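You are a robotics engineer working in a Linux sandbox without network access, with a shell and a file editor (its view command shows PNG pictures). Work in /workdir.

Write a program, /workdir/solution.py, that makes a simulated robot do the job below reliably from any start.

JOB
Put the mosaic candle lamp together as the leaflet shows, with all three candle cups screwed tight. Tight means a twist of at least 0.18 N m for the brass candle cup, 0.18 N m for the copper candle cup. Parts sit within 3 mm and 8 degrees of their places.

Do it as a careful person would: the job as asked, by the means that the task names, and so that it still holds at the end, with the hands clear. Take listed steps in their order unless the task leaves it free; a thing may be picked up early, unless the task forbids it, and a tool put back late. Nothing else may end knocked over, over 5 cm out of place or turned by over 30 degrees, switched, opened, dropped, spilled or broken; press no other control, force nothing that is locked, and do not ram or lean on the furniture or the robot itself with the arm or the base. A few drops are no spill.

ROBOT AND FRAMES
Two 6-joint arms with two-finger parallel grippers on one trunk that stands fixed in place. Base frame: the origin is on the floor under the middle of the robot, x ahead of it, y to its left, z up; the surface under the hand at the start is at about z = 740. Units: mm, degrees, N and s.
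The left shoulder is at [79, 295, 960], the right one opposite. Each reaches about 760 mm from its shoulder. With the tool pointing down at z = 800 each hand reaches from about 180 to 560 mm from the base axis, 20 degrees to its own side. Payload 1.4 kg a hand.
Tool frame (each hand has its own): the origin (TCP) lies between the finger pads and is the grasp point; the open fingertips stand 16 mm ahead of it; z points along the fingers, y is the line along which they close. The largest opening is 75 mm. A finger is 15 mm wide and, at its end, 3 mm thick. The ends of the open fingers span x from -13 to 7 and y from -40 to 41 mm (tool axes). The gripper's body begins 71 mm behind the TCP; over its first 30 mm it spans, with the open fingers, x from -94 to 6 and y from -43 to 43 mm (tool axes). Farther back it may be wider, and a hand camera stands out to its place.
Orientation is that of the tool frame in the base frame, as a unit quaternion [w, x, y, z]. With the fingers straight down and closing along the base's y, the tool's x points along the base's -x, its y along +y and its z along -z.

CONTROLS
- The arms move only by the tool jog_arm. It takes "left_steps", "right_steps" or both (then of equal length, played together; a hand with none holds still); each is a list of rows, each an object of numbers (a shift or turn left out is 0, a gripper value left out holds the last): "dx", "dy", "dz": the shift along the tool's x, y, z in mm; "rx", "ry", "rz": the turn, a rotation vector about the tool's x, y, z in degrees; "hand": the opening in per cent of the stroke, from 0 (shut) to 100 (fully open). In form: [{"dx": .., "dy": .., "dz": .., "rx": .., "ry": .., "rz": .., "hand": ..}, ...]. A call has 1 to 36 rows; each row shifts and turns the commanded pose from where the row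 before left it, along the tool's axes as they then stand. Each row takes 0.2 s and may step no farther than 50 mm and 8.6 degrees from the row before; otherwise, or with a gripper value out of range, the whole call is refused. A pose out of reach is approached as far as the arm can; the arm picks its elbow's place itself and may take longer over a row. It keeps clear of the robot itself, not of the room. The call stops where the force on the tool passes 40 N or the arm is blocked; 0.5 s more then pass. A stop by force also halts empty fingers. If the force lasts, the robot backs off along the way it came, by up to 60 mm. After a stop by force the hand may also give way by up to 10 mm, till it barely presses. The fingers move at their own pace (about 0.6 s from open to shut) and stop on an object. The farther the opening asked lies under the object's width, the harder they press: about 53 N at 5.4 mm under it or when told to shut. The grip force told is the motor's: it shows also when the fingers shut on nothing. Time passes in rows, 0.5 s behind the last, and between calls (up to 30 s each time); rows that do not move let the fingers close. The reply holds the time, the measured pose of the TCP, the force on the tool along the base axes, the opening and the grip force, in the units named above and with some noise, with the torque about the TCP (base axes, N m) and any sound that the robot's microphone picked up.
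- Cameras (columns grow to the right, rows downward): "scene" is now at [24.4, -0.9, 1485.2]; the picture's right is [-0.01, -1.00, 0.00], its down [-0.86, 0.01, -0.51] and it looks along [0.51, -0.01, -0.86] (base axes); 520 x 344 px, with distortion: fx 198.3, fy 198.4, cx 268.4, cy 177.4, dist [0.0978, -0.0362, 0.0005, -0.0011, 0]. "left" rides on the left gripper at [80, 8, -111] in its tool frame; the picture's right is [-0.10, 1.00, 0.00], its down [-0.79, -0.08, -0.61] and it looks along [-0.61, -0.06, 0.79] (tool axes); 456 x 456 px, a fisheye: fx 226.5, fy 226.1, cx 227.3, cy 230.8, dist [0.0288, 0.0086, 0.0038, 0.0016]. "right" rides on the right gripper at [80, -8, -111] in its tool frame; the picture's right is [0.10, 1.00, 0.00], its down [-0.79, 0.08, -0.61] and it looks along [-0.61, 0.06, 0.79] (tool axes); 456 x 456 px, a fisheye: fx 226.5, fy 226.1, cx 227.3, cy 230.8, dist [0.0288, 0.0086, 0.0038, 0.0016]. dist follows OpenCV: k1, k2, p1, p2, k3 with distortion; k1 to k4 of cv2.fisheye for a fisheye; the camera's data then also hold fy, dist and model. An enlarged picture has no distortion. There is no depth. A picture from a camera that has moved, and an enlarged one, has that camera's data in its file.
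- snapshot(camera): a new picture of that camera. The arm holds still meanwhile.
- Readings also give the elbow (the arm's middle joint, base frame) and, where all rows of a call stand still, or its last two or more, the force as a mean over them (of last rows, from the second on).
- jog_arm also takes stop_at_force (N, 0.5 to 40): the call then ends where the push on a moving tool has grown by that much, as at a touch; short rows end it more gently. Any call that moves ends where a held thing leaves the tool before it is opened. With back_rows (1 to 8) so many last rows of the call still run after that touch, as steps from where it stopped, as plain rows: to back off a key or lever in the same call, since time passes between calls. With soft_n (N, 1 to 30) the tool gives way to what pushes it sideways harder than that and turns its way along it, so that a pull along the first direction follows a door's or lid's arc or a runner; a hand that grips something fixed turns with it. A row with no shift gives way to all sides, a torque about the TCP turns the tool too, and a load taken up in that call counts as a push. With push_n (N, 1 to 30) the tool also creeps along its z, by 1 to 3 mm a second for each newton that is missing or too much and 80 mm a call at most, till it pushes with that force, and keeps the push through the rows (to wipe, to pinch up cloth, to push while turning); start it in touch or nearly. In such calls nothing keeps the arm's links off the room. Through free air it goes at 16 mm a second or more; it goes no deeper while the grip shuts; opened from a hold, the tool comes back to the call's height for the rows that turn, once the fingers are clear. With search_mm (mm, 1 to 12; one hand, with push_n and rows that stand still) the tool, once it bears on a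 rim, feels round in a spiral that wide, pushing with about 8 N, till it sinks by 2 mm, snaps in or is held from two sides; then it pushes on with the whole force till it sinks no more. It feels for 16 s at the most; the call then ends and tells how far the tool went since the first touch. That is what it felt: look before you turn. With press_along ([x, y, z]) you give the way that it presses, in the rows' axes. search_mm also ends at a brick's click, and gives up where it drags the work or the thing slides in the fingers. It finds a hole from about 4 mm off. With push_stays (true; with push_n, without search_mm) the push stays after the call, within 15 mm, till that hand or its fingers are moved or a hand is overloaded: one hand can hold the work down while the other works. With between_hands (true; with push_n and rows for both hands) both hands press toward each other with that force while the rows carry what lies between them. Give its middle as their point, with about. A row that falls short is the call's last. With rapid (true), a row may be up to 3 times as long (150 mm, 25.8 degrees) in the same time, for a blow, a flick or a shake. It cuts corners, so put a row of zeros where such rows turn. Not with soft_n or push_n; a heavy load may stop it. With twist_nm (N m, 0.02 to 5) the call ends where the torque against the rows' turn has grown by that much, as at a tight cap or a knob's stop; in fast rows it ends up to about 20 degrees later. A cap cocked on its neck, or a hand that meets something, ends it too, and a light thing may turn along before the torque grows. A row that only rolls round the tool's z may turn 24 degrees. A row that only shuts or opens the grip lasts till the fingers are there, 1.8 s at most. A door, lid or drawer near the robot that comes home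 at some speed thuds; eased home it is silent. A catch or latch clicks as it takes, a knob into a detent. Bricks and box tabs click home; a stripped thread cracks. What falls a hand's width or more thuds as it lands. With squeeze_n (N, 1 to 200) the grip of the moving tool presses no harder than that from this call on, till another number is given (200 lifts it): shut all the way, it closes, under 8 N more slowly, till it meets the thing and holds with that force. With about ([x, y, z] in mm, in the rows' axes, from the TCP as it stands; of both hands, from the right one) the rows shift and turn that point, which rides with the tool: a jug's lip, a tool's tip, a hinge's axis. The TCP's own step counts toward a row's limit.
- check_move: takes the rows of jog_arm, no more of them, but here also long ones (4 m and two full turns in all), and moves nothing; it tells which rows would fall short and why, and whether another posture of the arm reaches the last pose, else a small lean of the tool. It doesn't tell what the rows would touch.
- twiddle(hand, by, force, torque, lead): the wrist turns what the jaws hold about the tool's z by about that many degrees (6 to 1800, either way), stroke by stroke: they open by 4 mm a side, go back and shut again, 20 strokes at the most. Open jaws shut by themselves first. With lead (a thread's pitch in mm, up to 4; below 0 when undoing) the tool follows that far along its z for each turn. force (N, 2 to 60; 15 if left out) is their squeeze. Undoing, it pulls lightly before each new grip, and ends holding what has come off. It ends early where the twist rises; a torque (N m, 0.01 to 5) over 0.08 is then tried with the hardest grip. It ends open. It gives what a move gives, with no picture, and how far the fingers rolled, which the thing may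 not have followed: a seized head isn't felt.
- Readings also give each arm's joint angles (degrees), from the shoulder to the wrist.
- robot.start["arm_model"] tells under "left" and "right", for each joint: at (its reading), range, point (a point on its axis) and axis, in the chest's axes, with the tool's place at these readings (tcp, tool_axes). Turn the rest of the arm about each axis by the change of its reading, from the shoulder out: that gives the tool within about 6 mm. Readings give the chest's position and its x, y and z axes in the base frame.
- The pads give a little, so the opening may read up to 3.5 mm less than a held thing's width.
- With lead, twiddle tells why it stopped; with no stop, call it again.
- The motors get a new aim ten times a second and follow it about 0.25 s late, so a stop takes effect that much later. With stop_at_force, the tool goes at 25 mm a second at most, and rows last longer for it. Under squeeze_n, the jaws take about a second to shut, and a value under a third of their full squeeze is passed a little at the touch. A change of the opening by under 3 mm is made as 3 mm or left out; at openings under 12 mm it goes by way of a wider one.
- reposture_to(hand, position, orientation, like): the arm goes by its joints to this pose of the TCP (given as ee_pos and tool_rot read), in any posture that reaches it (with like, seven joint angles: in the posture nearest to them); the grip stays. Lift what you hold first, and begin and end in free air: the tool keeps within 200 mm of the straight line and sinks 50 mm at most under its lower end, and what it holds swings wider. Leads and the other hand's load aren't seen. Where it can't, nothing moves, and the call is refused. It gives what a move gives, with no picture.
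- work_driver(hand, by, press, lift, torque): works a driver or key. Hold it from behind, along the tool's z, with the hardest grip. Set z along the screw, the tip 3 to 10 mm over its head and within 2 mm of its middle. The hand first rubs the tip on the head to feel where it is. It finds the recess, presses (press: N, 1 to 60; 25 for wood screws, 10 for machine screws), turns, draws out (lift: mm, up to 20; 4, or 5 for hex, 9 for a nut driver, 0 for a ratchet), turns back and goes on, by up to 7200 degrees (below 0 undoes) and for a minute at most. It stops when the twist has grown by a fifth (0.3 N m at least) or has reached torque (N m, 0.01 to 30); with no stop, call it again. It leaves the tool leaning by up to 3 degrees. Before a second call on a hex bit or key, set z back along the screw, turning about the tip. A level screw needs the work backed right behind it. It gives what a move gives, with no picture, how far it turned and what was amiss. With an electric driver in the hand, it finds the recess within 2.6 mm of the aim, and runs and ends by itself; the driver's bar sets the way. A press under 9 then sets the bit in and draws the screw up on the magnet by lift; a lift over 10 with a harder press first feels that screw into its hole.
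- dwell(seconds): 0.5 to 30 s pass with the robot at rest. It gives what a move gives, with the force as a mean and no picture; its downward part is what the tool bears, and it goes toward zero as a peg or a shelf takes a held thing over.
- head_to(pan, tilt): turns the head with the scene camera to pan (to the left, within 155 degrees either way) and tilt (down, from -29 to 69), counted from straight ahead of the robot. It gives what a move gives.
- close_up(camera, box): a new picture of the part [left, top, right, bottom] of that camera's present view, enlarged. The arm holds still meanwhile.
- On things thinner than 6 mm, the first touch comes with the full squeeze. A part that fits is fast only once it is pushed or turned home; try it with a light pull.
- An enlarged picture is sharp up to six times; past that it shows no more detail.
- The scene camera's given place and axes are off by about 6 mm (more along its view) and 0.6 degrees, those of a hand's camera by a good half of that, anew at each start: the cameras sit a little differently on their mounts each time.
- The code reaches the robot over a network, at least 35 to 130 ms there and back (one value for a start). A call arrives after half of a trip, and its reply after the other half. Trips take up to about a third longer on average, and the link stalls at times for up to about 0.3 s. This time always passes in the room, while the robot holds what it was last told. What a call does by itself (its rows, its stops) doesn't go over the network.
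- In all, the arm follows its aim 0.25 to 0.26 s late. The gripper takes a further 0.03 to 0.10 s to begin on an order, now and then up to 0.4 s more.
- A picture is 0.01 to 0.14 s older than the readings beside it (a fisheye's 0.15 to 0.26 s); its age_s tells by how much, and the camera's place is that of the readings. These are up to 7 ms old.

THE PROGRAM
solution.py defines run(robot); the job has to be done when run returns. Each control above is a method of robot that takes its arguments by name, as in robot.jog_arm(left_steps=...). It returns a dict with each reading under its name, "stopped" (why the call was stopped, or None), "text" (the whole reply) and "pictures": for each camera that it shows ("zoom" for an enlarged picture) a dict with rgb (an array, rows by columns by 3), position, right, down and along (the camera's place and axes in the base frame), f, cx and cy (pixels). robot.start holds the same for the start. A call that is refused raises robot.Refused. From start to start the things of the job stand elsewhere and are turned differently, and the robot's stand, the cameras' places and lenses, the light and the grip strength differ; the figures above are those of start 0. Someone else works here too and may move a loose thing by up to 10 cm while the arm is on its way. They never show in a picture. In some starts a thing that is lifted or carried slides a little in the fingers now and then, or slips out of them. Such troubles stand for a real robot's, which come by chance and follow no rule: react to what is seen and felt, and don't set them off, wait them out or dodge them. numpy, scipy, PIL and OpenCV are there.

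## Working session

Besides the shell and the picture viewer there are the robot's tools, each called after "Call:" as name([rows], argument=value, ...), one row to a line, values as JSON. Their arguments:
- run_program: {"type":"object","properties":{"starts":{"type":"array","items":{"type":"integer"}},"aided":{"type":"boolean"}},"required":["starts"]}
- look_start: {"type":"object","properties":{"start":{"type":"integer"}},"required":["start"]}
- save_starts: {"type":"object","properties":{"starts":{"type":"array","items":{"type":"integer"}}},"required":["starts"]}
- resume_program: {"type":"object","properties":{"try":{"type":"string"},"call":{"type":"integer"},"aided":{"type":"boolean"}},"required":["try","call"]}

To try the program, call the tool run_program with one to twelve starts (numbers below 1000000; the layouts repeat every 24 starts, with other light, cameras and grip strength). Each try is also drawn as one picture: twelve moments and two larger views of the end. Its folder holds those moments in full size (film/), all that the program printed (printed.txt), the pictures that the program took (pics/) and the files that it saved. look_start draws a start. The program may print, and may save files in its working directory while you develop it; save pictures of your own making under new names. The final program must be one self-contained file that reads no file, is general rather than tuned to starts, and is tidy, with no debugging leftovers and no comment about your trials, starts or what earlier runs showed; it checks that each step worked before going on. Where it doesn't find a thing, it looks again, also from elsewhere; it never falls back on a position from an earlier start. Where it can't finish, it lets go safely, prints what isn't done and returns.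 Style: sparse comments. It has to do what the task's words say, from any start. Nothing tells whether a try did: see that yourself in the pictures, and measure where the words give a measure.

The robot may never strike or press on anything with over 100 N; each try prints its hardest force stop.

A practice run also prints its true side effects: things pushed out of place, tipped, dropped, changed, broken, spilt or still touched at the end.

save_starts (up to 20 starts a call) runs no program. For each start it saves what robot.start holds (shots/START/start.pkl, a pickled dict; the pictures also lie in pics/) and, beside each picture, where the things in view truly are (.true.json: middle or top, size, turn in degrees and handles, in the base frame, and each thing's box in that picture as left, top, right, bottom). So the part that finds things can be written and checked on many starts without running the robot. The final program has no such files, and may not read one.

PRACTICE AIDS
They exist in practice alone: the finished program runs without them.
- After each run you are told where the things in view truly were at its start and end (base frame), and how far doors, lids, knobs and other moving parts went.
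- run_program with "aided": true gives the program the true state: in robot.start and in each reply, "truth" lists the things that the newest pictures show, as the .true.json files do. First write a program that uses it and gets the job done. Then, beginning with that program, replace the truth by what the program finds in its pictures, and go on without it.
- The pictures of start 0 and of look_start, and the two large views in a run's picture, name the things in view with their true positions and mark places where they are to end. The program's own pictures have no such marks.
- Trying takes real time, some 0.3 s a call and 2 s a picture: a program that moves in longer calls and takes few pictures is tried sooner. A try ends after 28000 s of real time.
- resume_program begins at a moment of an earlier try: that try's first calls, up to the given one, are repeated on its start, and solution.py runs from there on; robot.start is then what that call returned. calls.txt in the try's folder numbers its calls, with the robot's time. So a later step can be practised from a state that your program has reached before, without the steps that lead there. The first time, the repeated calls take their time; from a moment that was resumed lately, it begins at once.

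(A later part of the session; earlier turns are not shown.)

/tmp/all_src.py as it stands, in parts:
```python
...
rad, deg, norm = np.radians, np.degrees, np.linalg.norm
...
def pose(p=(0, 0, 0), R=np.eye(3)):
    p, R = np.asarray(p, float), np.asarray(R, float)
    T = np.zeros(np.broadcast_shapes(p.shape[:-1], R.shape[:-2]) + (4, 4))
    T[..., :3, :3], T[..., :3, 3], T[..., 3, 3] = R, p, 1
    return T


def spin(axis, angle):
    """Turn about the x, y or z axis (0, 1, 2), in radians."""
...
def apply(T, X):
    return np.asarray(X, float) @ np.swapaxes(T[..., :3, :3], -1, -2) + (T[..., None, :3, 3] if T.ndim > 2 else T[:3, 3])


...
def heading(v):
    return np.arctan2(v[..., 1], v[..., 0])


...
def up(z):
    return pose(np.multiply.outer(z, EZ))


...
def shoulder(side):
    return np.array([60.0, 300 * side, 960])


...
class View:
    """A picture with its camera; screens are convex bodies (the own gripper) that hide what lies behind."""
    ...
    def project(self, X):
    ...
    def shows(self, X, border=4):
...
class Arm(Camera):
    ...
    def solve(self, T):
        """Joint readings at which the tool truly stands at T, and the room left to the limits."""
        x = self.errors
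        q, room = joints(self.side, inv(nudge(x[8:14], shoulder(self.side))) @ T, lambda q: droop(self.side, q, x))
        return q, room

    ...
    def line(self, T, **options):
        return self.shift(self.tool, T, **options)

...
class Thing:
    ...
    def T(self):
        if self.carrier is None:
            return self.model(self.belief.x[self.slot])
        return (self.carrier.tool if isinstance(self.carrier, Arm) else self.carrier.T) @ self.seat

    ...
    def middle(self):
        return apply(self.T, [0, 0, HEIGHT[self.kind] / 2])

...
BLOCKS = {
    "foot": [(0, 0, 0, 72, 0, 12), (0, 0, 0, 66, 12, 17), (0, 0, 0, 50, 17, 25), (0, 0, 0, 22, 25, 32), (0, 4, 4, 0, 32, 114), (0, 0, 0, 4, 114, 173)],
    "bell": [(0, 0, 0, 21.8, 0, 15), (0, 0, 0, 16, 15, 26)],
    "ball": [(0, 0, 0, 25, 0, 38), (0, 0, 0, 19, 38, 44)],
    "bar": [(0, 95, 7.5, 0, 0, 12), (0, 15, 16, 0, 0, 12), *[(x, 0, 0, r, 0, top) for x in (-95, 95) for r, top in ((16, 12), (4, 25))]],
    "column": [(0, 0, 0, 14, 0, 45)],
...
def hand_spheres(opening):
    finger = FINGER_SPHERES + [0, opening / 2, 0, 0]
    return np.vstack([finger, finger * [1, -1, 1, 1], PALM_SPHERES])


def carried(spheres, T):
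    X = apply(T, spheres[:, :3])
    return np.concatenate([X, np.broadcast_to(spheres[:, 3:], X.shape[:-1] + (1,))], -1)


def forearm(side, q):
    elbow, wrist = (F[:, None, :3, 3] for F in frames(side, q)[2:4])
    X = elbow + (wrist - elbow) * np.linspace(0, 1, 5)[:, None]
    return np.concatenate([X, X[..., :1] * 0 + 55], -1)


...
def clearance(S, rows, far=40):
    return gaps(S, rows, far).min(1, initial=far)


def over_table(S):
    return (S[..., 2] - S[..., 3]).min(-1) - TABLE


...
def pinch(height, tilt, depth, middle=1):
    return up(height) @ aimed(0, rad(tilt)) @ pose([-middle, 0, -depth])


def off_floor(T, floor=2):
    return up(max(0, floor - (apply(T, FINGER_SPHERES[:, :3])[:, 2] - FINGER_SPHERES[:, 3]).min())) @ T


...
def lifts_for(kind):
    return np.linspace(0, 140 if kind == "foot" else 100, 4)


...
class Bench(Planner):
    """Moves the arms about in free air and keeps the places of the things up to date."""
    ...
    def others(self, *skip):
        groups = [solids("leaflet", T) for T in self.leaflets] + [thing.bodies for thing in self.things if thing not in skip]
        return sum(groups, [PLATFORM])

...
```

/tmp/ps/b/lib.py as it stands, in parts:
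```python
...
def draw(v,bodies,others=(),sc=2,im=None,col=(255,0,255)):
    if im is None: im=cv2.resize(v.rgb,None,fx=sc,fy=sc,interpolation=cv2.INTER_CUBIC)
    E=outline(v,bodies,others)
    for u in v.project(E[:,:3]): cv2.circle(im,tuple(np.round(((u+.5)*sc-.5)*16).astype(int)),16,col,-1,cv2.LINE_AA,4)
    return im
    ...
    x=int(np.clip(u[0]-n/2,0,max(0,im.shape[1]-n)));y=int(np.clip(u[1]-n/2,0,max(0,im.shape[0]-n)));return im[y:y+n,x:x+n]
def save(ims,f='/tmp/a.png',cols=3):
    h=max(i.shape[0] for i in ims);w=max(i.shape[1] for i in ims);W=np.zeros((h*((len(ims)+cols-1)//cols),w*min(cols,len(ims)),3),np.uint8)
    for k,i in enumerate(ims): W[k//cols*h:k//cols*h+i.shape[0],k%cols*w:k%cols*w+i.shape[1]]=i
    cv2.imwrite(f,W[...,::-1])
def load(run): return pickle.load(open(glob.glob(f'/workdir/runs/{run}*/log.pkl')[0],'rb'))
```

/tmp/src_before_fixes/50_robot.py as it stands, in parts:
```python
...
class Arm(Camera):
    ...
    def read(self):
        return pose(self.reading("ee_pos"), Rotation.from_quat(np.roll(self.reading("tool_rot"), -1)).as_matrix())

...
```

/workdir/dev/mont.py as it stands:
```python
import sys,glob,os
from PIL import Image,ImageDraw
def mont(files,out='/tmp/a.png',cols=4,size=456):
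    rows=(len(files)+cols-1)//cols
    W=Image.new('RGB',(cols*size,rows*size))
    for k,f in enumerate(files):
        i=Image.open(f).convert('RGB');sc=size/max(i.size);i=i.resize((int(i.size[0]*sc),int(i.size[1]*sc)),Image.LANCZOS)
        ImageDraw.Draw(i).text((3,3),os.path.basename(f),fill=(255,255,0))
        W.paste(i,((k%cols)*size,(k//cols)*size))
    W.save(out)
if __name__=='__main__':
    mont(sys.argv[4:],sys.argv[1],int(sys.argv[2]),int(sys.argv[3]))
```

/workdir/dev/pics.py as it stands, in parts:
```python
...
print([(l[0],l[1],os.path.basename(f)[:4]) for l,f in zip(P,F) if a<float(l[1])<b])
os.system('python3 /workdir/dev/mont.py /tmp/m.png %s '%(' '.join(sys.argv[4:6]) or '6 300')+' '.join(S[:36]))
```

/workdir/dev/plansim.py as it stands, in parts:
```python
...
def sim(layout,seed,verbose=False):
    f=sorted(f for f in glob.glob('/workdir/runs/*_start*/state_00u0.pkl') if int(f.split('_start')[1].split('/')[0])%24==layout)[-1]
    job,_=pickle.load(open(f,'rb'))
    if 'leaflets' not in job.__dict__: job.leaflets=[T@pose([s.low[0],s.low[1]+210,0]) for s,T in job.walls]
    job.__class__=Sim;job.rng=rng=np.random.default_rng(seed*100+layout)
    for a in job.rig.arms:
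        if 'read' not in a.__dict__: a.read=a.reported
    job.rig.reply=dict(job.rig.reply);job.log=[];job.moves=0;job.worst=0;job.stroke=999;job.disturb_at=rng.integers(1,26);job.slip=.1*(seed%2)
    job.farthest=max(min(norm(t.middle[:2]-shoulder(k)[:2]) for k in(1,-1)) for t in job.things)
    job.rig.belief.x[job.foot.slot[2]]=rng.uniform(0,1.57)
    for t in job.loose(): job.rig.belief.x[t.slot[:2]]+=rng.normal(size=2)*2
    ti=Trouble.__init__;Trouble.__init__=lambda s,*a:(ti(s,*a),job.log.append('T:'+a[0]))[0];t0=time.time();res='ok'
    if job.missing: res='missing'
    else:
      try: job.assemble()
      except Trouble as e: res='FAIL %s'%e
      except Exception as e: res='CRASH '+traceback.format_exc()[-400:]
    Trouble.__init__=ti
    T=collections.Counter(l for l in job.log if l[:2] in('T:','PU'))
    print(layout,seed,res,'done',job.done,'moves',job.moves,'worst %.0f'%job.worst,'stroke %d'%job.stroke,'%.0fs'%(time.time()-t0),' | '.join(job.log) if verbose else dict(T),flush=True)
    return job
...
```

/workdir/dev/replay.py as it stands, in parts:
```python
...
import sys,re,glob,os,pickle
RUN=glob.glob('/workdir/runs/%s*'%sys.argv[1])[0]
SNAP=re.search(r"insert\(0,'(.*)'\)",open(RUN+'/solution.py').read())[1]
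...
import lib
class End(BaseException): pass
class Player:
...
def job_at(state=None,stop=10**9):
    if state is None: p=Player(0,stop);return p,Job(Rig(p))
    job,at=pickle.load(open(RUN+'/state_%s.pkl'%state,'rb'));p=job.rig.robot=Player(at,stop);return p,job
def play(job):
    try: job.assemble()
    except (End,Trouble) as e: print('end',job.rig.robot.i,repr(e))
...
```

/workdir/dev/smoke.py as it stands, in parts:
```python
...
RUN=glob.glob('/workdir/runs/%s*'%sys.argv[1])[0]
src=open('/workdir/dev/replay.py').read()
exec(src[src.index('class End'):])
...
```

Call:
look_start(start=23)

```text
time: 0.0
left_ee_pos: [271.1, -43.2, 963.3]
left_tool_rot: [0.003, 0.004, 1.0, -0.003]
left_wrist_force: [-0.3, -0.1, -0.3]
left_ft_torque: [0.03, 0.01, -0.03]
left_finger_gap: 74.9
left_grip_force: 0.1
left_joint angles: [53.5, 36.0, 0.0, 60.7, 82.7, 90.2, 53.0]
left_elbow: [164.1, 159.1, 1173.0]
right_ee_pos: [302.4, -322.1, 962.2]
right_tool_rot: [0.004, -0.005, 1.0, 0.003]
right_wrist_force: [0.1, -0.5, 0.2]
right_ft_torque: [-0.03, 0.02, 0.02]
right_finger_gap: 74.9
right_grip_force: 0.0
right_joint angles: [-4.5, 3.1, 0.0, 105.4, 71.2, 89.6, -5.1]
right_elbow: [94.0, -303.0, 1224.0]
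chest position: [0.0, 0.1, 959.8]
chest axes: [[1.0, 0.0, 0.0], [0.0, 1.0, 0.0], [0.0, 0.0, 1.0]]
head pan, tilt: [-30.1, 58.5]
pictures: runs/032_start23/pics/000_scene.png, runs/032_start23/pics/000_right.png, runs/032_start23/pics/000_left.png
```

View /workdir/runs/032_start23/pics/000_scene.png

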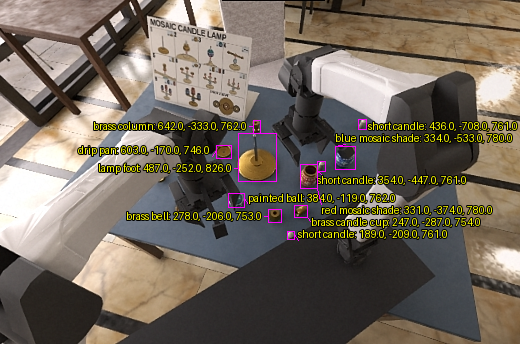

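```bash
cd /workdir && cat > dev/chart_of.py <<'EOF'
"""Draws the survey chart of a run with the current source."""
import sys,re,glob,os,pickle,json
sys.path.insert(0,'/workdir/dev')
from lib import *
RUN=glob.glob('/workdir/runs/%s*'%sys.argv[1])[0]
src=open('/workdir/dev/replay.py').read()
exec(src[src.index('class End'):])
p,job=job_at(None,10**6)
g=Bench.gather
def gather(s,chart,region):
    g(s,chart,region)
    im=chart.rgb.copy()
    for m,c in((s.top,(0,255,0)),(chart.solid,(255,255,0)),(chart.draw(s.others()),(255,0,255))):
        cv2.drawContours(im,cv2.findContours(m.astype(np.uint8),cv2.RETR_LIST,cv2.CHAIN_APPROX_NONE)[0],-1,c,1)
    save([im],'/tmp/a.png');print([(str(t),t.middle[:2].round()) for t in s.things],[str(t) for t in s.missing],[(T[:2,3].round(),deg(heading(T[:3,0])).round()) for T in s.leaflets]);raise End
Bench.gather=gather
play(job)
EOF
python3 dev/chart_of.py 031_start23
```

```text
[('red shade', array([ 326., -382.])), ('brass column', array([ 638., -342.])), ('brass pan', array([448.,  31.])), ('brass pan', array([ 601., -177.])), ('brass foot', array([ 484., -260.])), ('brass pan', array([723.,  74.])), ('blue shade', array([ 328., -542.])), ('painted ball', array([ 379., -125.])), ('white candle', array([ 348., -455.])), ('blue shade', array([ 493., -498.])), ('brass bell', array([ 272., -212.])), ('brass cup', array([ 241., -293.])), ('brass bar', array([674.,   3.])), ('white candle', array([ 430., -719.])), ('copper cup', array([ 178., -571.]))] ['brass cup', 'white candle'] [(array([ 719., -496.]), np.float64(-1.0))]
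end 11 End()
```

Call:
save_starts(starts=[20,21,22,23,47,71])

```text
shots/20: start.pkl, pics/000_scene.true.json, pics/000_right.true.json, pics/000_left.true.json
shots/21: start.pkl, pics/000_scene.true.json, pics/000_right.true.json, pics/000_left.true.json
shots/22: start.pkl, pics/000_scene.true.json, pics/000_right.true.json, pics/000_left.true.json
shots/23: start.pkl, pics/000_scene.true.json, pics/000_right.true.json, pics/000_left.true.json
shots/47: start.pkl, pics/000_scene.true.json, pics/000_right.true.json, pics/000_left.true.json
shots/71: start.pkl, pics/000_scene.true.json, pics/000_right.true.json, pics/000_left.true.json
```

View /tmp/a.png

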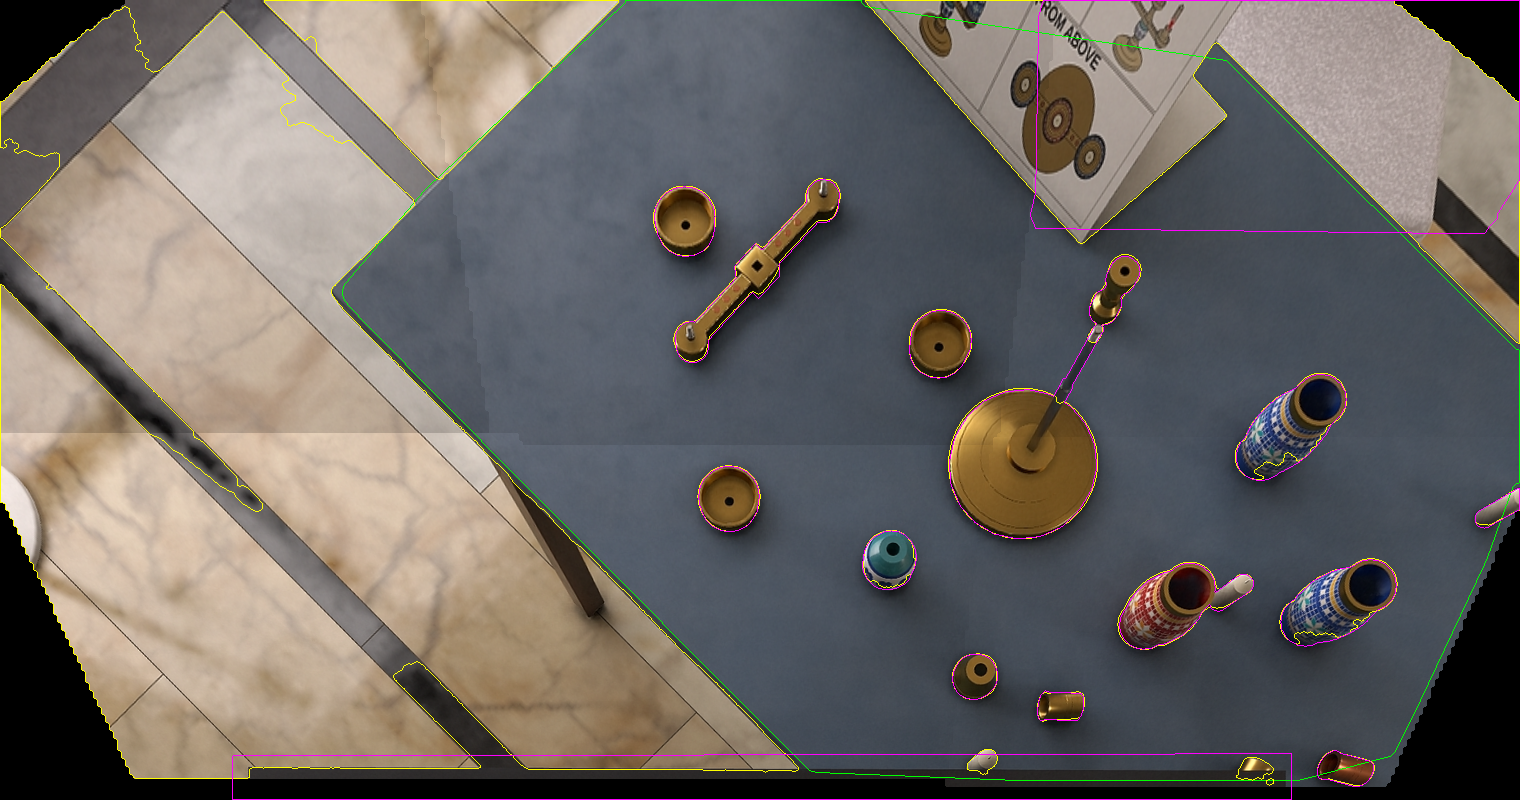

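```bash
cd /workdir && python3 - <<'EOF'
import pickle
for s in list(range(24))+[47,71]:
    r=pickle.load(open(f'shots/{s}/start.pkl','rb'))
    print(s,r.get('head pan, tilt'),r['left_ee_pos'],r['right_ee_pos'],r.get('chest position'))
print(r.keys())
EOF
```

```text
0 [-0.8, 59.4] [366.3, 213.1, 963.9] [307.1, -132.3, 990.0] [0.1, 0.0, 960.0]
1 [1.7, 54.2] [302.1, 383.4, 962.1] [268.3, -290.3, 963.4] [-0.2, -0.2, 960.0]
2 [2.1, 56.9] [320.4, 99.9, 962.8] [304.5, -252.7, 962.5] [-0.0, 0.1, 960.0]
3 [1.1, 60.3] [271.6, 443.1, 963.3] [347.1, -186.7, 964.1] [-0.1, -0.1, 959.9]
4 [10.3, 60.6] [284.9, 426.5, 963.5] [288.3, -168.5, 989.9] [-0.1, -0.1, 960.2]
5 [15.6, 64.4] [271.4, 439.7, 961.0] [244.3, -478.9, 987.8] [-0.0, 0.2, 960.0]
6 [5.8, 55.9] [281.2, 426.8, 963.3] [232.5, -490.9, 1017.1] [-0.3, 0.1, 959.9]
7 [10.7, 58.5] [308.3, 129.9, 989.9] [248.8, -113.5, 1024.3] [0.0, -0.0, 960.0]
8 [-7.3, 59.6] [283.1, 428.9, 962.8] [349.2, -184.9, 964.0] [-0.0, -0.1, 959.9]
9 [22.0, 52.0] [316.5, 106.6, 986.2] [241.7, -477.6, 1020.7] [-0.2, 0.1, 960.1]
10 [-3.8, 59.2] [252.8, 102.5, 1022.5] [297.3, -150.6, 1015.5] [-0.1, 0.1, 959.9]
11 [17.0, 58.3] [308.7, 128.0, 1004.1] [309.9, -123.8, 964.1] [0.1, 0.1, 960.1]
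12 [0.9, 58.7] [264.3, 76.6, 1010.2] [347.4, -187.2, 963.6] [0.1, 0.0, 960.0]
13 [-7.9, 60.7] [304.2, 138.6, 1017.0] [312.9, -117.0, 987.8] [-0.0, 0.1, 960.1]
14 [-4.2, 55.6] [301.7, 386.0, 961.3] [274.0, -284.9, 997.8] [0.1, 0.0, 960.0]
15 [-6.8, 58.0] [267.8, 62.4, 996.8] [325.8, -223.5, 1006.6] [-0.0, -0.1, 960.0]
16 [-8.6, 61.6] [286.1, 420.4, 985.3] [344.4, -192.6, 964.2] [-0.0, -0.2, 959.9]
17 [-11.2, 64.4] [297.5, 397.9, 960.7] [321.7, -229.5, 962.8] [0.1, 0.0, 960.0]
18 [0.5, 58.1] [309.4, 124.6, 1007.8] [265.2, -453.9, 1006.0] [0.1, -0.0, 959.9]
19 [4.0, 54.0] [289.0, 413.0, 962.5] [308.4, -246.8, 989.0] [-0.1, -0.0, 960.1]
20 [13.2, 62.2] [320.2, 93.6, 964.3] [252.0, -467.6, 962.2] [-0.1, 0.0, 960.1]
21 [6.7, 60.1] [293.6, 163.1, 998.3] [301.9, -143.9, 963.7] [0.1, -0.0, 959.9]
22 [4.0, 56.3] [300.3, 146.2, 963.7] [323.8, -81.1, 964.4] [0.1, 0.2, 960.0]
23 [-30.1, 58.5] [271.1, -43.2, 963.3] [302.4, -322.1, 962.2] [0.0, 0.1, 959.8]
47 [-20.2, 62.9] [313.3, 346.7, 962.0] [255.6, -301.4, 962.3] [0.0, -0.0, 960.0]
71 [-29.5, 63.7] [314.1, 347.3, 961.8] [290.9, -338.3, 1020.2] [0.1, 0.2, 960.0]
dict_keys(['stopped', 'text', 'time', 'left_ee_pos', 'left_tool_rot', 'left_wrist_force', 'left_ft_torque', 'left_finger_gap', 'left_grip_force', 'left_joint angles', 'left_elbow', 'right_ee_pos', 'right_tool_rot', 'right_wrist_force', 'right_ft_torque', 'right_finger_gap', 'right_grip_force', 'right_joint angles', 'right_elbow', 'chest position', 'chest axes', 'head pan, tilt', 'pictures', 'arm_model'])
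```

```bash
cd /workdir && python3 - <<'EOF'
import json,glob
for s in (23,47,71):
    seen={}
    for f in glob.glob(f'shots/{s}/pics/*.true.json'):
        d=json.load(open(f))
        for t in (d if isinstance(d,list) else d.get('things',d)):
            seen[(t['name'],tuple(t['centre']))]=t
    print(s,sorted((n,c[:2],t['yaw']) for (n,c),t in seen.items()))
print(open(f).read()[:700])
EOF
python3 dev/mont.py /tmp/m.png 3 520 shots/23/pics/000_scene.png shots/47/pics/000_scene.png shots/71/pics/000_scene.png
```

```text
23 [('arm bar', (677.0, 10.0), -43.0), ('blue mosaic shade', (334.0, -533.0), 77.0), ('blue mosaic shade', (498.0, -488.0), -29.0), ('brass bell', (278.0, -206.0), -159.0), ('brass candle cup', (174.0, -469.0), 147.0), ('brass candle cup', (247.0, -287.0), -88.0), ('brass column', (642.0, -333.0), 131.0), ('copper candle cup', (186.0, -563.0), -103.0), ('drip pan', (451.0, 36.0), -13.0), ('drip pan', (603.0, -170.0), -120.0), ('lamp foot', (487.0, -252.0), -130.0), ('painted ball', (384.0, -119.0), 148.0), ('red mosaic shade', (331.0, -374.0), 76.0), ('short candle', (189.0, -209.0), 93.0), ('short candle', (354.0, -447.0), -168.0), ('short candle', (436.0, -708.0), 21.0)]
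47 [('arm bar', (677.0, 10.0), -43.0), ('blue mosaic shade', (334.0, -533.0), 77.0), ('blue mosaic shade', (498.0, -488.0), -29.0), ('brass bell', (278.0, -206.0), -159.0), ('brass candle cup', (174.0, -469.0), 147.0), ('brass candle cup', (247.0, -287.0), -88.0), ('brass column', (643.0, -333.0), 131.0), ('drip pan', (451.0, 36.0), -13.0), ('drip pan', (603.0, -170.0), -120.0), ('drip pan', (724.0, 81.0), -77.0), ('lamp foot', (487.0, -252.0), -130.0), ('painted ball', (384.0, -119.0), 148.0), ('red mosaic shade', (331.0, -374.0), 76.0), ('short candle', (189.0, -209.0), 93.0), ('short candle', (354.0, -447.0), -167.0), ('short candle', (436.0, -708.0), 21.0)]
71 [('arm bar', (677.0, 10.0), -43.0), ('blue mosaic shade', (334.0, -533.0), 77.0), ('blue mosaic shade', (498.0, -488.0), -29.0), ('brass bell', (278.0, -206.0), -159.0), ('brass candle cup', (174.0, -469.0), 147.0), ('brass candle cup', (247.0, -287.0), -88.0), ('brass column', (643.0, -333.0), 131.0), ('drip pan', (451.0, 36.0), -13.0), ('drip pan', (603.0, -170.0), -120.0), ('drip pan', (724.0, 81.0), -77.0), ('lamp foot', (487.0, -252.0), -130.0), ('painted ball', (384.0, -119.0), 148.0), ('red mosaic shade', (331.0, -374.0), 76.0), ('short candle', (189.0, -209.0), 93.0), ('short candle', (354.0, -447.0), -167.0), ('short candle', (436.0, -708.0), 21.0)]
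{"time_s": 0.0, "things": [{"name": "lamp foot", "centre": [487.0, -252.0, 826.0], "size": [144.0, 144.0, 173.0], "yaw": -130.0, "tilt": 0, "foot_top_z": [740.0, 912.0], "box": [-36, 215, 34, 301]}, {"name": "brass bell", "centre": [278.0, -206.0, 753.0], "size": [42.0, 42.0, 26.0], "yaw": -159.0, "tilt": 0, "foot_top_z": [740.0, 766.0], "box": [-35, 152, -12, 179]}, {"name": "painted ball", "centre": [384.0, -119.0, 762.0], "size": [50.0, 50.0, 44.0], "yaw": 148.0, "tilt": 0, "foot_top_z": [740.0, 784.0], "box": [2, 192, 26, 218]}, {"name": "arm bar", "centre": [677.0, 10.0, 752.0], "size": [222.0, 32.0, 25.0], "yaw": -43.0, "tilt": 0, "foot_top_z": [740.0, 765.0]}, {"name": "brass column",
```

Call:
save_starts(starts=[95,119,143,167,191,215,239,263,287,311,335,359,383,407,431,455,479,503,527,551])

```text
shots/95: start.pkl, pics/000_scene.true.json, pics/000_right.true.json, pics/000_left.true.json
shots/119: start.pkl, pics/000_scene.true.json, pics/000_right.true.json, pics/000_left.true.json
shots/143: start.pkl, pics/000_scene.true.json, pics/000_right.true.json, pics/000_left.true.json
shots/167: start.pkl, pics/000_scene.true.json, pics/000_right.true.json, pics/000_left.true.json
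shots/191: start.pkl, pics/000_scene.true.json, pics/000_right.true.json, pics/000_left.true.json
shots/215: start.pkl, pics/000_scene.true.json, pics/000_right.true.json, pics/000_left.true.json
shots/239: start.pkl, pics/000_scene.true.json, pics/000_right.true.json, pics/000_left.true.json
shots/263: start.pkl, pics/000_scene.true.json, pics/000_right.true.json, pics/000_left.true.json
shots/287: start.pkl, pics/000_scene.true.json, pics/000_right.true.json, pics/000_left.true.json
shots/311: start.pkl, pics/000_scene.true.json, pics/000_right.true.json, pics/000_left.true.json
shots/335: start.pkl, pics/000_scene.true.json, pics/000_right.true.json, pics/000_left.true.json
shots/359: start.pkl, pics/000_scene.true.json, pics/000_right.true.json, pics/000_left.true.json
shots/383: start.pkl, pics/000_scene.true.json, pics/000_right.true.json, pics/000_left.true.json
shots/407: start.pkl, pics/000_scene.true.json, pics/000_right.true.json, pics/000_left.true.json
shots/431: start.pkl, pics/000_scene.true.json, pics/000_right.true.json, pics/000_left.true.json
shots/455: start.pkl, pics/000_scene.true.json, pics/000_right.true.json, pics/000_left.true.json
shots/479: start.pkl, pics/000_scene.true.json, pics/000_right.true.json, pics/000_left.true.json
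shots/503: start.pkl, pics/000_scene.true.json, pics/000_right.true.json, pics/000_left.true.json
shots/527: start.pkl, pics/000_scene.true.json, pics/000_right.true.json, pics/000_left.true.json
shots/551: start.pkl, pics/000_scene.true.json, pics/000_right.true.json, pics/000_left.true.json
```

```bash
cd /workdir && cat > dev/layouts.py <<'EOF'
import sys;sys.path.insert(0,'/workdir/dev')
from lib import *
ims=[]
for layout in range(24):
    f=sorted(f for f in glob.glob('/workdir/runs/*_start*/state_00u0.pkl') if int(f.split('_start')[1].split('/')[0])%24==layout)[-1]
    job,_=pickle.load(open(f,'rb'))
    if 'leaflets' not in job.__dict__: job.leaflets=[T@pose([s.low[0],s.low[1]+210,0]) for s,T in job.walls]
    im=np.zeros((*job.top.shape,3),np.uint8);im[job.top]=60
    P=lambda X:tuple(int(v) for v in (760-X[1],950-X[0]))
    col=dict(pan=(255,255,0),bar=(255,128,0),foot=(255,200,100),cup=(255,0,0),candle=(255,255,255),shade=(80,80,255),bell=(0,255,0),ball=(0,255,255),column=(255,0,255))
    for t in job.things:
        for x,a,b,r,z0,z1 in BLOCKS[t.kind]:
            if r: cv2.circle(im,P(apply(t.T,[x,0,0])),int(r),col[t.kind],-1)
            else: cv2.line(im,P(apply(t.T,[-a,0,0])),P(apply(t.T,[a,0,0])),col[t.kind],12)
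    for T in job.leaflets: cv2.line(im,P(apply(T,[0,-210,0])),P(apply(T,[0,210,0])),(200,200,200),12)
    for s in(1,-1): cv2.circle(im,P(shoulder(s)),650,(0,150,0),3)
    cv2.putText(im,str(layout),(20,90),0,3,(255,255,255),6)
    ims.append(cv2.resize(im,None,fx=.25,fy=.25,interpolation=cv2.INTER_AREA))
    print(layout,'far',sorted(((int(min(norm(t.middle[:2]-shoulder(k)[:2]) for k in(1,-1))),t.kind) for t in job.things),reverse=True)[:3],'near',min((int(t.middle[0]),t.kind) for t in job.things))
save(ims,'/tmp/a.png',4)
EOF
python3 dev/layouts.py
```

```text
0 far [(645, 'cup'), (634, 'shade'), (626, 'cup')] near (258, 'pan')
1 far [(640, 'foot'), (635, 'candle'), (607, 'shade')] near (334, 'shade')
2 far [(723, 'bar'), (698, 'cup'), (680, 'column')] near (308, 'pan')
3 far [(683, 'shade'), (624, 'cup'), (588, 'candle')] near (269, 'shade')
4 far [(738, 'shade'), (706, 'bar'), (636, 'cup')] near (225, 'pan')
5 far [(652, 'column'), (628, 'foot'), (583, 'bar')] near (291, 'shade')
6 far [(708, 'candle'), (625, 'shade'), (608, 'shade')] near (254, 'bar')
7 far [(709, 'candle'), (683, 'shade'), (602, 'foot')] near (274, 'cup')
8 far [(695, 'foot'), (588, 'bar'), (558, 'cup')] near (289, 'shade')
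9 far [(707, 'shade'), (687, 'shade'), (667, 'shade')] near (306, 'ball')
10 far [(725, 'candle'), (647, 'pan'), (596, 'cup')] near (321, 'pan')
11 far [(662, 'foot'), (583, 'bar'), (544, 'shade')] near (281, 'bell')
12 far [(677, 'shade'), (660, 'shade'), (618, 'bar')] near (299, 'candle')
13 far [(715, 'shade'), (643, 'candle'), (622, 'bell')] near (289, 'cup')
14 far [(659, 'candle'), (618, 'bar'), (594, 'shade')] near (291, 'pan')
15 far [(677, 'pan'), (664, 'shade'), (580, 'shade')] near (315, 'pan')
16 far [(695, 'cup'), (609, 'shade'), (604, 'candle')] near (287, 'candle')
17 far [(706, 'shade'), (609, 'column'), (587, 'bar')] near (244, 'pan')
18 far [(651, 'pan'), (647, 'shade'), (639, 'cup')] near (262, 'cup')
19 far [(626, 'cup'), (612, 'foot'), (607, 'bar')] near (306, 'shade')
20 far [(718, 'foot'), (625, 'candle'), (547, 'cup')] near (234, 'pan')
21 far [(634, 'foot'), (576, 'bar'), (538, 'shade')] near (256, 'pan')
22 far [(612, 'shade'), (597, 'bar'), (589, 'column')] near (320, 'pan')
23 far [(700, 'pan'), (681, 'bar'), (588, 'cup')] near (179, 'cup')
```

View /tmp/a.png

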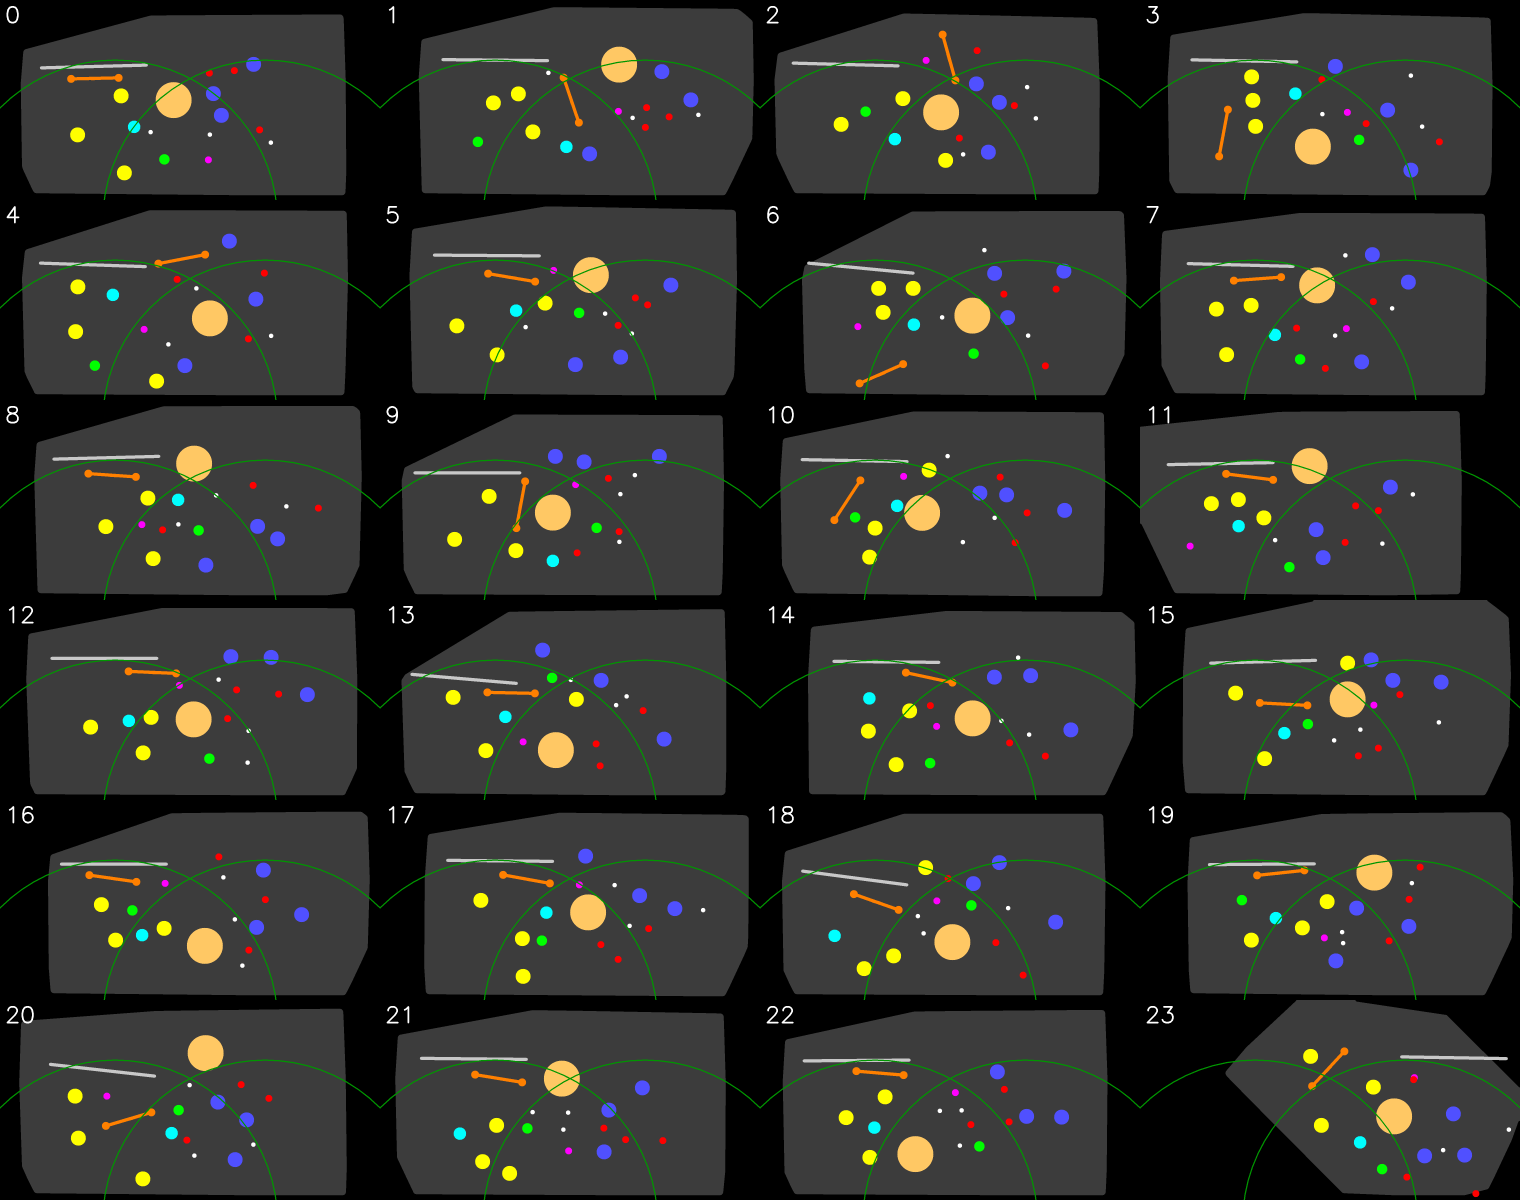

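```bash
cd /workdir && cat dev/why.py; cat > /tmp/t.py <<'EOF'
import sys;sys.path.insert(0,'/workdir/dev')
from lib import *
for run,xy in (('031_start42',(678,100)),('029_start18',(678,100)),('031_start23',(724,81))):
    job,_=pickle.load(open(f'/workdir/runs/{run}/state_00u0.pkl','rb'))
    if 'leaflets' not in job.__dict__: job.leaflets=[T@pose([s.low[0],s.low[1]+210,0]) for s,T in job.walls]
    pan=min(job.things,key=lambda t:norm(t.middle[:2]-xy));print(run,pan,pan.middle,[(T[:2,3],deg(heading(T[:3,0]))) for T in job.leaflets])
    rows=job.rows(job.things)
    for arm in job.rig.arms:
        for tilt in (35,42,46,50,53,55):
            g=off_floor(pinch(7,tilt,11));out=[]
            for yaw in range(-40,61,5):
                T=pose(pan.T[:3,3])@spin(2,rad(yaw))@g;P=up(lifts_for('pan'))@T
                q,room=arm.solve(P)
                if room.min()>-3:
                    S=np.concatenate([carried(hand_spheres(73.5),P),forearm(arm.side,q)],1)
                    out.append('%d:r%.0f c%.0f'%(yaw,room.min(),clearance(S,rows).min()))
            print(' ',arm.name,tilt,'floor %.1f'%over_table(carried(hand_spheres(73.5),T[None]))[0],' '.join(out))
EOF
python3 /tmp/t.py
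```

```text
"""why.py RUN STATE : tells why the next step finds no move"""
import sys;sys.path.insert(0,'/workdir/dev')
from lib import *
def tl(T): return '%d/%d'%(deg(heading(-T[:3,0])),-deg(np.arcsin(T[2,0])))
def why(job):
    kind,colour,side,z,top=STEPS[job.done]
    print([(t.kind,*t.middle[:2].round().astype(int).tolist(),round(lean(t.T))) for t in job.things],'bar',deg(heading(job.bar.T[:3,0])).round())
    target=job.anchor(side).T@job.seat_for(side,z)
    for t in [t for t in job.loose() if (t.kind,t.colour)==(kind,colour)]:
        ways=job.ways(t);last=np.array([g.fitting for g in ways])
        for name,R in (('pick',job.rows([t])),('pick, no loose',job.rows(job.loose())),('pick, nothing',job.rows(job.things))):
            c,tools=job.holds(kind,t.T,ways,R)
            print(t,t.middle.round(),name,[(int(a),int(g),float(c[a,g].round(1)),tl(tools[a,g])) for a,g in np.argwhere(c<NEVER)][:8])
    c,tools=job.holds(kind,target,ways,job.rows([t],job.lamp()),last<NEVER,top-z+22)
    print('target',target[:3,3].round(),[(int(a),int(g),float(c[a,g].round(1)),tl(tools[a,g])) for a,g in np.argwhere(c<NEVER)])
if __name__=='__main__':
    job,_=pickle.load(open(glob.glob('/workdir/runs/%s*/state_%s.pkl'%(sys.argv[1],sys.argv[2]))[0],'rb'));why(job)
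031_start42 brass pan [679.09  97.89 746.  ] [(array([637.76, 380.82]), np.float64(-7.499999999999999))]
  left 35 floor 2.0 
  left 42 floor 2.0 -40:r5 c-22 -35:r11 c-20 -30:r14 c-19 -25:r16 c-19 -20:r17 c-18 -15:r17 c-15 -10:r16 c-11 -5:r14 c-9 0:r10 c-10 5:r3 c-11
  left 46 floor 2.0 -40:r22 c-23 -35:r25 c-23 -30:r28 c-23 -25:r29 c-22 -20:r30 c-19 -15:r30 c-15 -10:r29 c-11 -5:r27 c-9 0:r25 c-9 5:r21 c-9 10:r15 c-8 15:r7 c-7
  left 50 floor 2.0 -40:r32 c-27 -35:r35 c-27 -30:r37 c-26 -25:r38 c-23 -20:r39 c-20 -15:r39 c-16 -10:r38 c-11 -5:r37 c-9 0:r34 c-8 5:r31 c-7 10:r27 c-6 15:r21 c-4 20:r13 c-1
  left 53 floor 2.0 -40:r38 c-30 -35:r41 c-30 -30:r43 c-27 -25:r44 c-24 -20:r45 c-20 -15:r45 c-16 -10:r44 c-11 -5:r43 c-8 0:r40 c-7 5:r38 c-6 10:r34 c-4 15:r28 c-1 20:r22 c4 25:r11 c7
  left 55 floor 0.2 -40:r42 c-32 -35:r45 c-31 -30:r46 c-28 -25:r48 c-25 -20:r48 c-21 -15:r48 c-16 -10:r47 c-11 -5:r46 c-8 0:r44 c-7 5:r41 c-5 10:r37 c-2 15:r33 c2 20:r26 c5 25:r17 c8 30:r-0 c12
  right 35 floor 2.0 
  right 42 floor 2.0 
  right 46 floor 2.0 
  right 50 floor 2.0 
  right 53 floor 2.0 
  right 55 floor 0.2 
029_start18 brass pan [677.26 100.96 746.  ] [(array([627.55, 386.75]), np.float64(-6.5))]
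  left 35 floor 2.0 
  left 42 floor 2.0 -40:r3 c-19 -35:r9 c-19 -30:r13 c-19 -25:r15 c-19 -20:r16 c-16 -15:r16 c-12 -10:r15 c-8 -5:r13 c-6 0:r9 c-7 5:r2 c-8
  left 46 floor 2.0 -40:r21 c-23 -35:r24 c-23 -30:r27 c-22 -25:r28 c-20 -20:r29 c-17 -15:r29 c-13 -10:r28 c-9 -5:r27 c-6 0:r24 c-6 5:r20 c-6 10:r15 c-5 15:r7 c-4
  left 50 floor 2.0 -40:r31 c-27 -35:r34 c-26 -30:r36 c-24 -25:r38 c-21 -20:r38 c-17 -15:r38 c-13 -10:r38 c-9 -5:r36 c-5 0:r34 c-5 5:r31 c-4 10:r27 c-3 15:r21 c-2 20:r13 c1
  left 53 floor 2.0 -40:r37 c-29 -35:r40 c-27 -30:r42 c-25 -25:r44 c-22 -20:r44 c-18 -15:r44 c-14 -10:r44 c-9 -5:r42 c-5 0:r40 c-4 5:r37 c-3 10:r33 c-1 15:r28 c1 20:r22 c4 25:r11 c8
  left 55 floor 0.2 -40:r41 c-30 -35:r44 c-28 -30:r46 c-25 -25:r47 c-22 -20:r48 c-18 -15:r48 c-14 -10:r47 c-9 -5:r46 c-5 0:r44 c-4 5:r41 c-2 10:r37 c-0 15:r32 c3 20:r26 c7 25:r17 c11 30:r1 c14
  right 35 floor 2.0 
  right 42 floor 2.0 
  right 46 floor 2.0 
  right 50 floor 2.0 
  right 53 floor 2.0 
  right 55 floor 0.2 
031_start23 brass pan [724.51  77.67 746.  ] [(array([ 718.67, -496.01]), np.float64(-1.0))]
  left 35 floor 2.0 
  left 42 floor 2.0 
  left 46 floor 2.0 
  left 50 floor 2.0 
  left 53 floor 2.0 
  left 55 floor 0.2 -30:r4 c40 -25:r8 c40 -20:r9 c40 -15:r8 c40 -10:r6 c40 -5:r0 c40
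  right 35 floor 2.0 
  right 42 floor 2.0 
  right 46 floor 2.0 
  right 50 floor 2.0 
  right 53 floor 2.0 
  right 55 floor 0.2 
```

```bash
cd /workdir && python3 dev/mont.py /tmp/m.png 4 400 runs/031_start23/pics/016_left.png runs/031_start23/pics/020_right.png runs/031_start23/pics/025_left.png runs/031_start23/pics/030_right.png shots/23/pics/000_right.png shots/47/pics/000_right.png shots/71/pics/000_right.png shots/47/pics/000_scene.png; cat runs/031_start23/calls.txt | sed -n 10,24p | cut -c1-150
```

```text
10 12.4 s close_up
11 12.5 s close_up
12 28.8 s jog_arm
13 28.9 s snapshot
14 33.8 s jog_arm
15 38.1 s jog_arm
16 38.2 s snapshot
17 43.8 s jog_arm
18 49.3 s jog_arm
19 49.4 s snapshot
20 55.2 s jog_arm
21 60.7 s jog_arm
22 60.8 s snapshot
23 66.7 s jog_arm
24 72.6 s jog_arm
```

View /tmp/m.png

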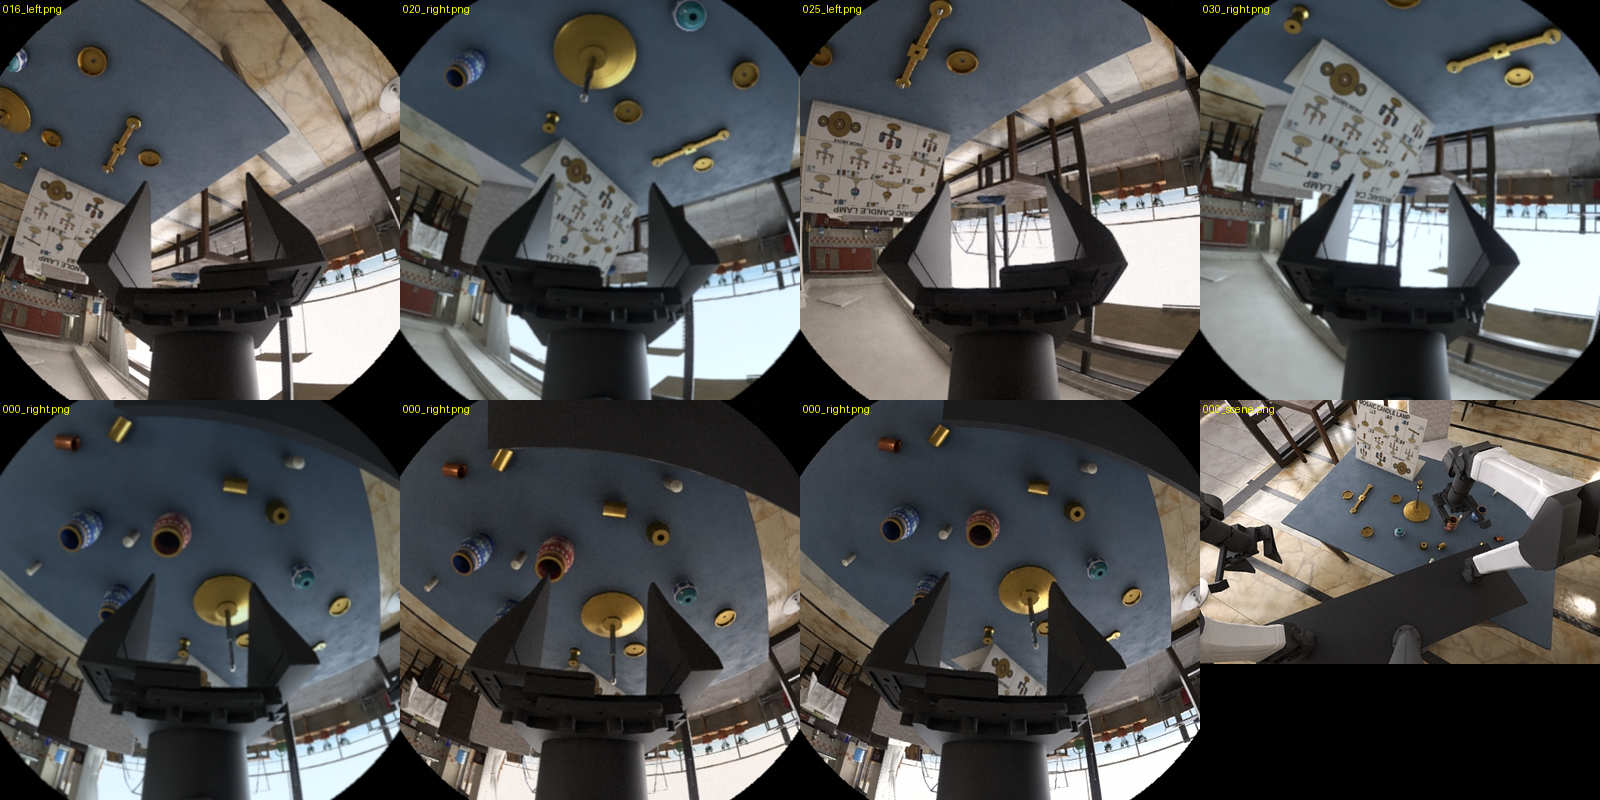

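```bash
cd /workdir && cat > /tmp/t.py <<'EOF'
import sys;sys.path.insert(0,'/workdir/dev')
from lib import *
ims=[]
for s in (47,71,95,119,143,167,191,215,239,263,287,311):
    r=pickle.load(open(f'shots/{s}/start.pkl','rb'))
    for c in('right','scene'):
        v=View(r['pictures'][c])
        if c=='scene' and s not in(47,95,119): continue
        if c=='right' and not v.shows(np.array([[160,-430,850.]]),20)[0]: continue
        im=cv2.resize(np.clip(v.rgb*1.8,0,255).astype(np.uint8),None,fx=1.5,fy=1.5)
        for z,col in((850,(255,0,255)),(880,(0,255,0)),(820,(255,255,0))):
            k=(1485-z)/745;x=24+158*k;y=512*k
            for a,b in(((x,-y,z),(x,y,z)),((x,-y,z),(-100,-y,z))):
                X=np.linspace(a,b,80)
                for u in v.project(X[v.shows(X)]): cv2.circle(im,tuple(((u+.5)*1.5).astype(int)),1,col,-1)
        ims.append(im[:400] if c=='right' else im[116:])
save(ims[:8],'/tmp/a.png',2)
EOF
python3 /tmp/t.py
```

```text
(no output)
```

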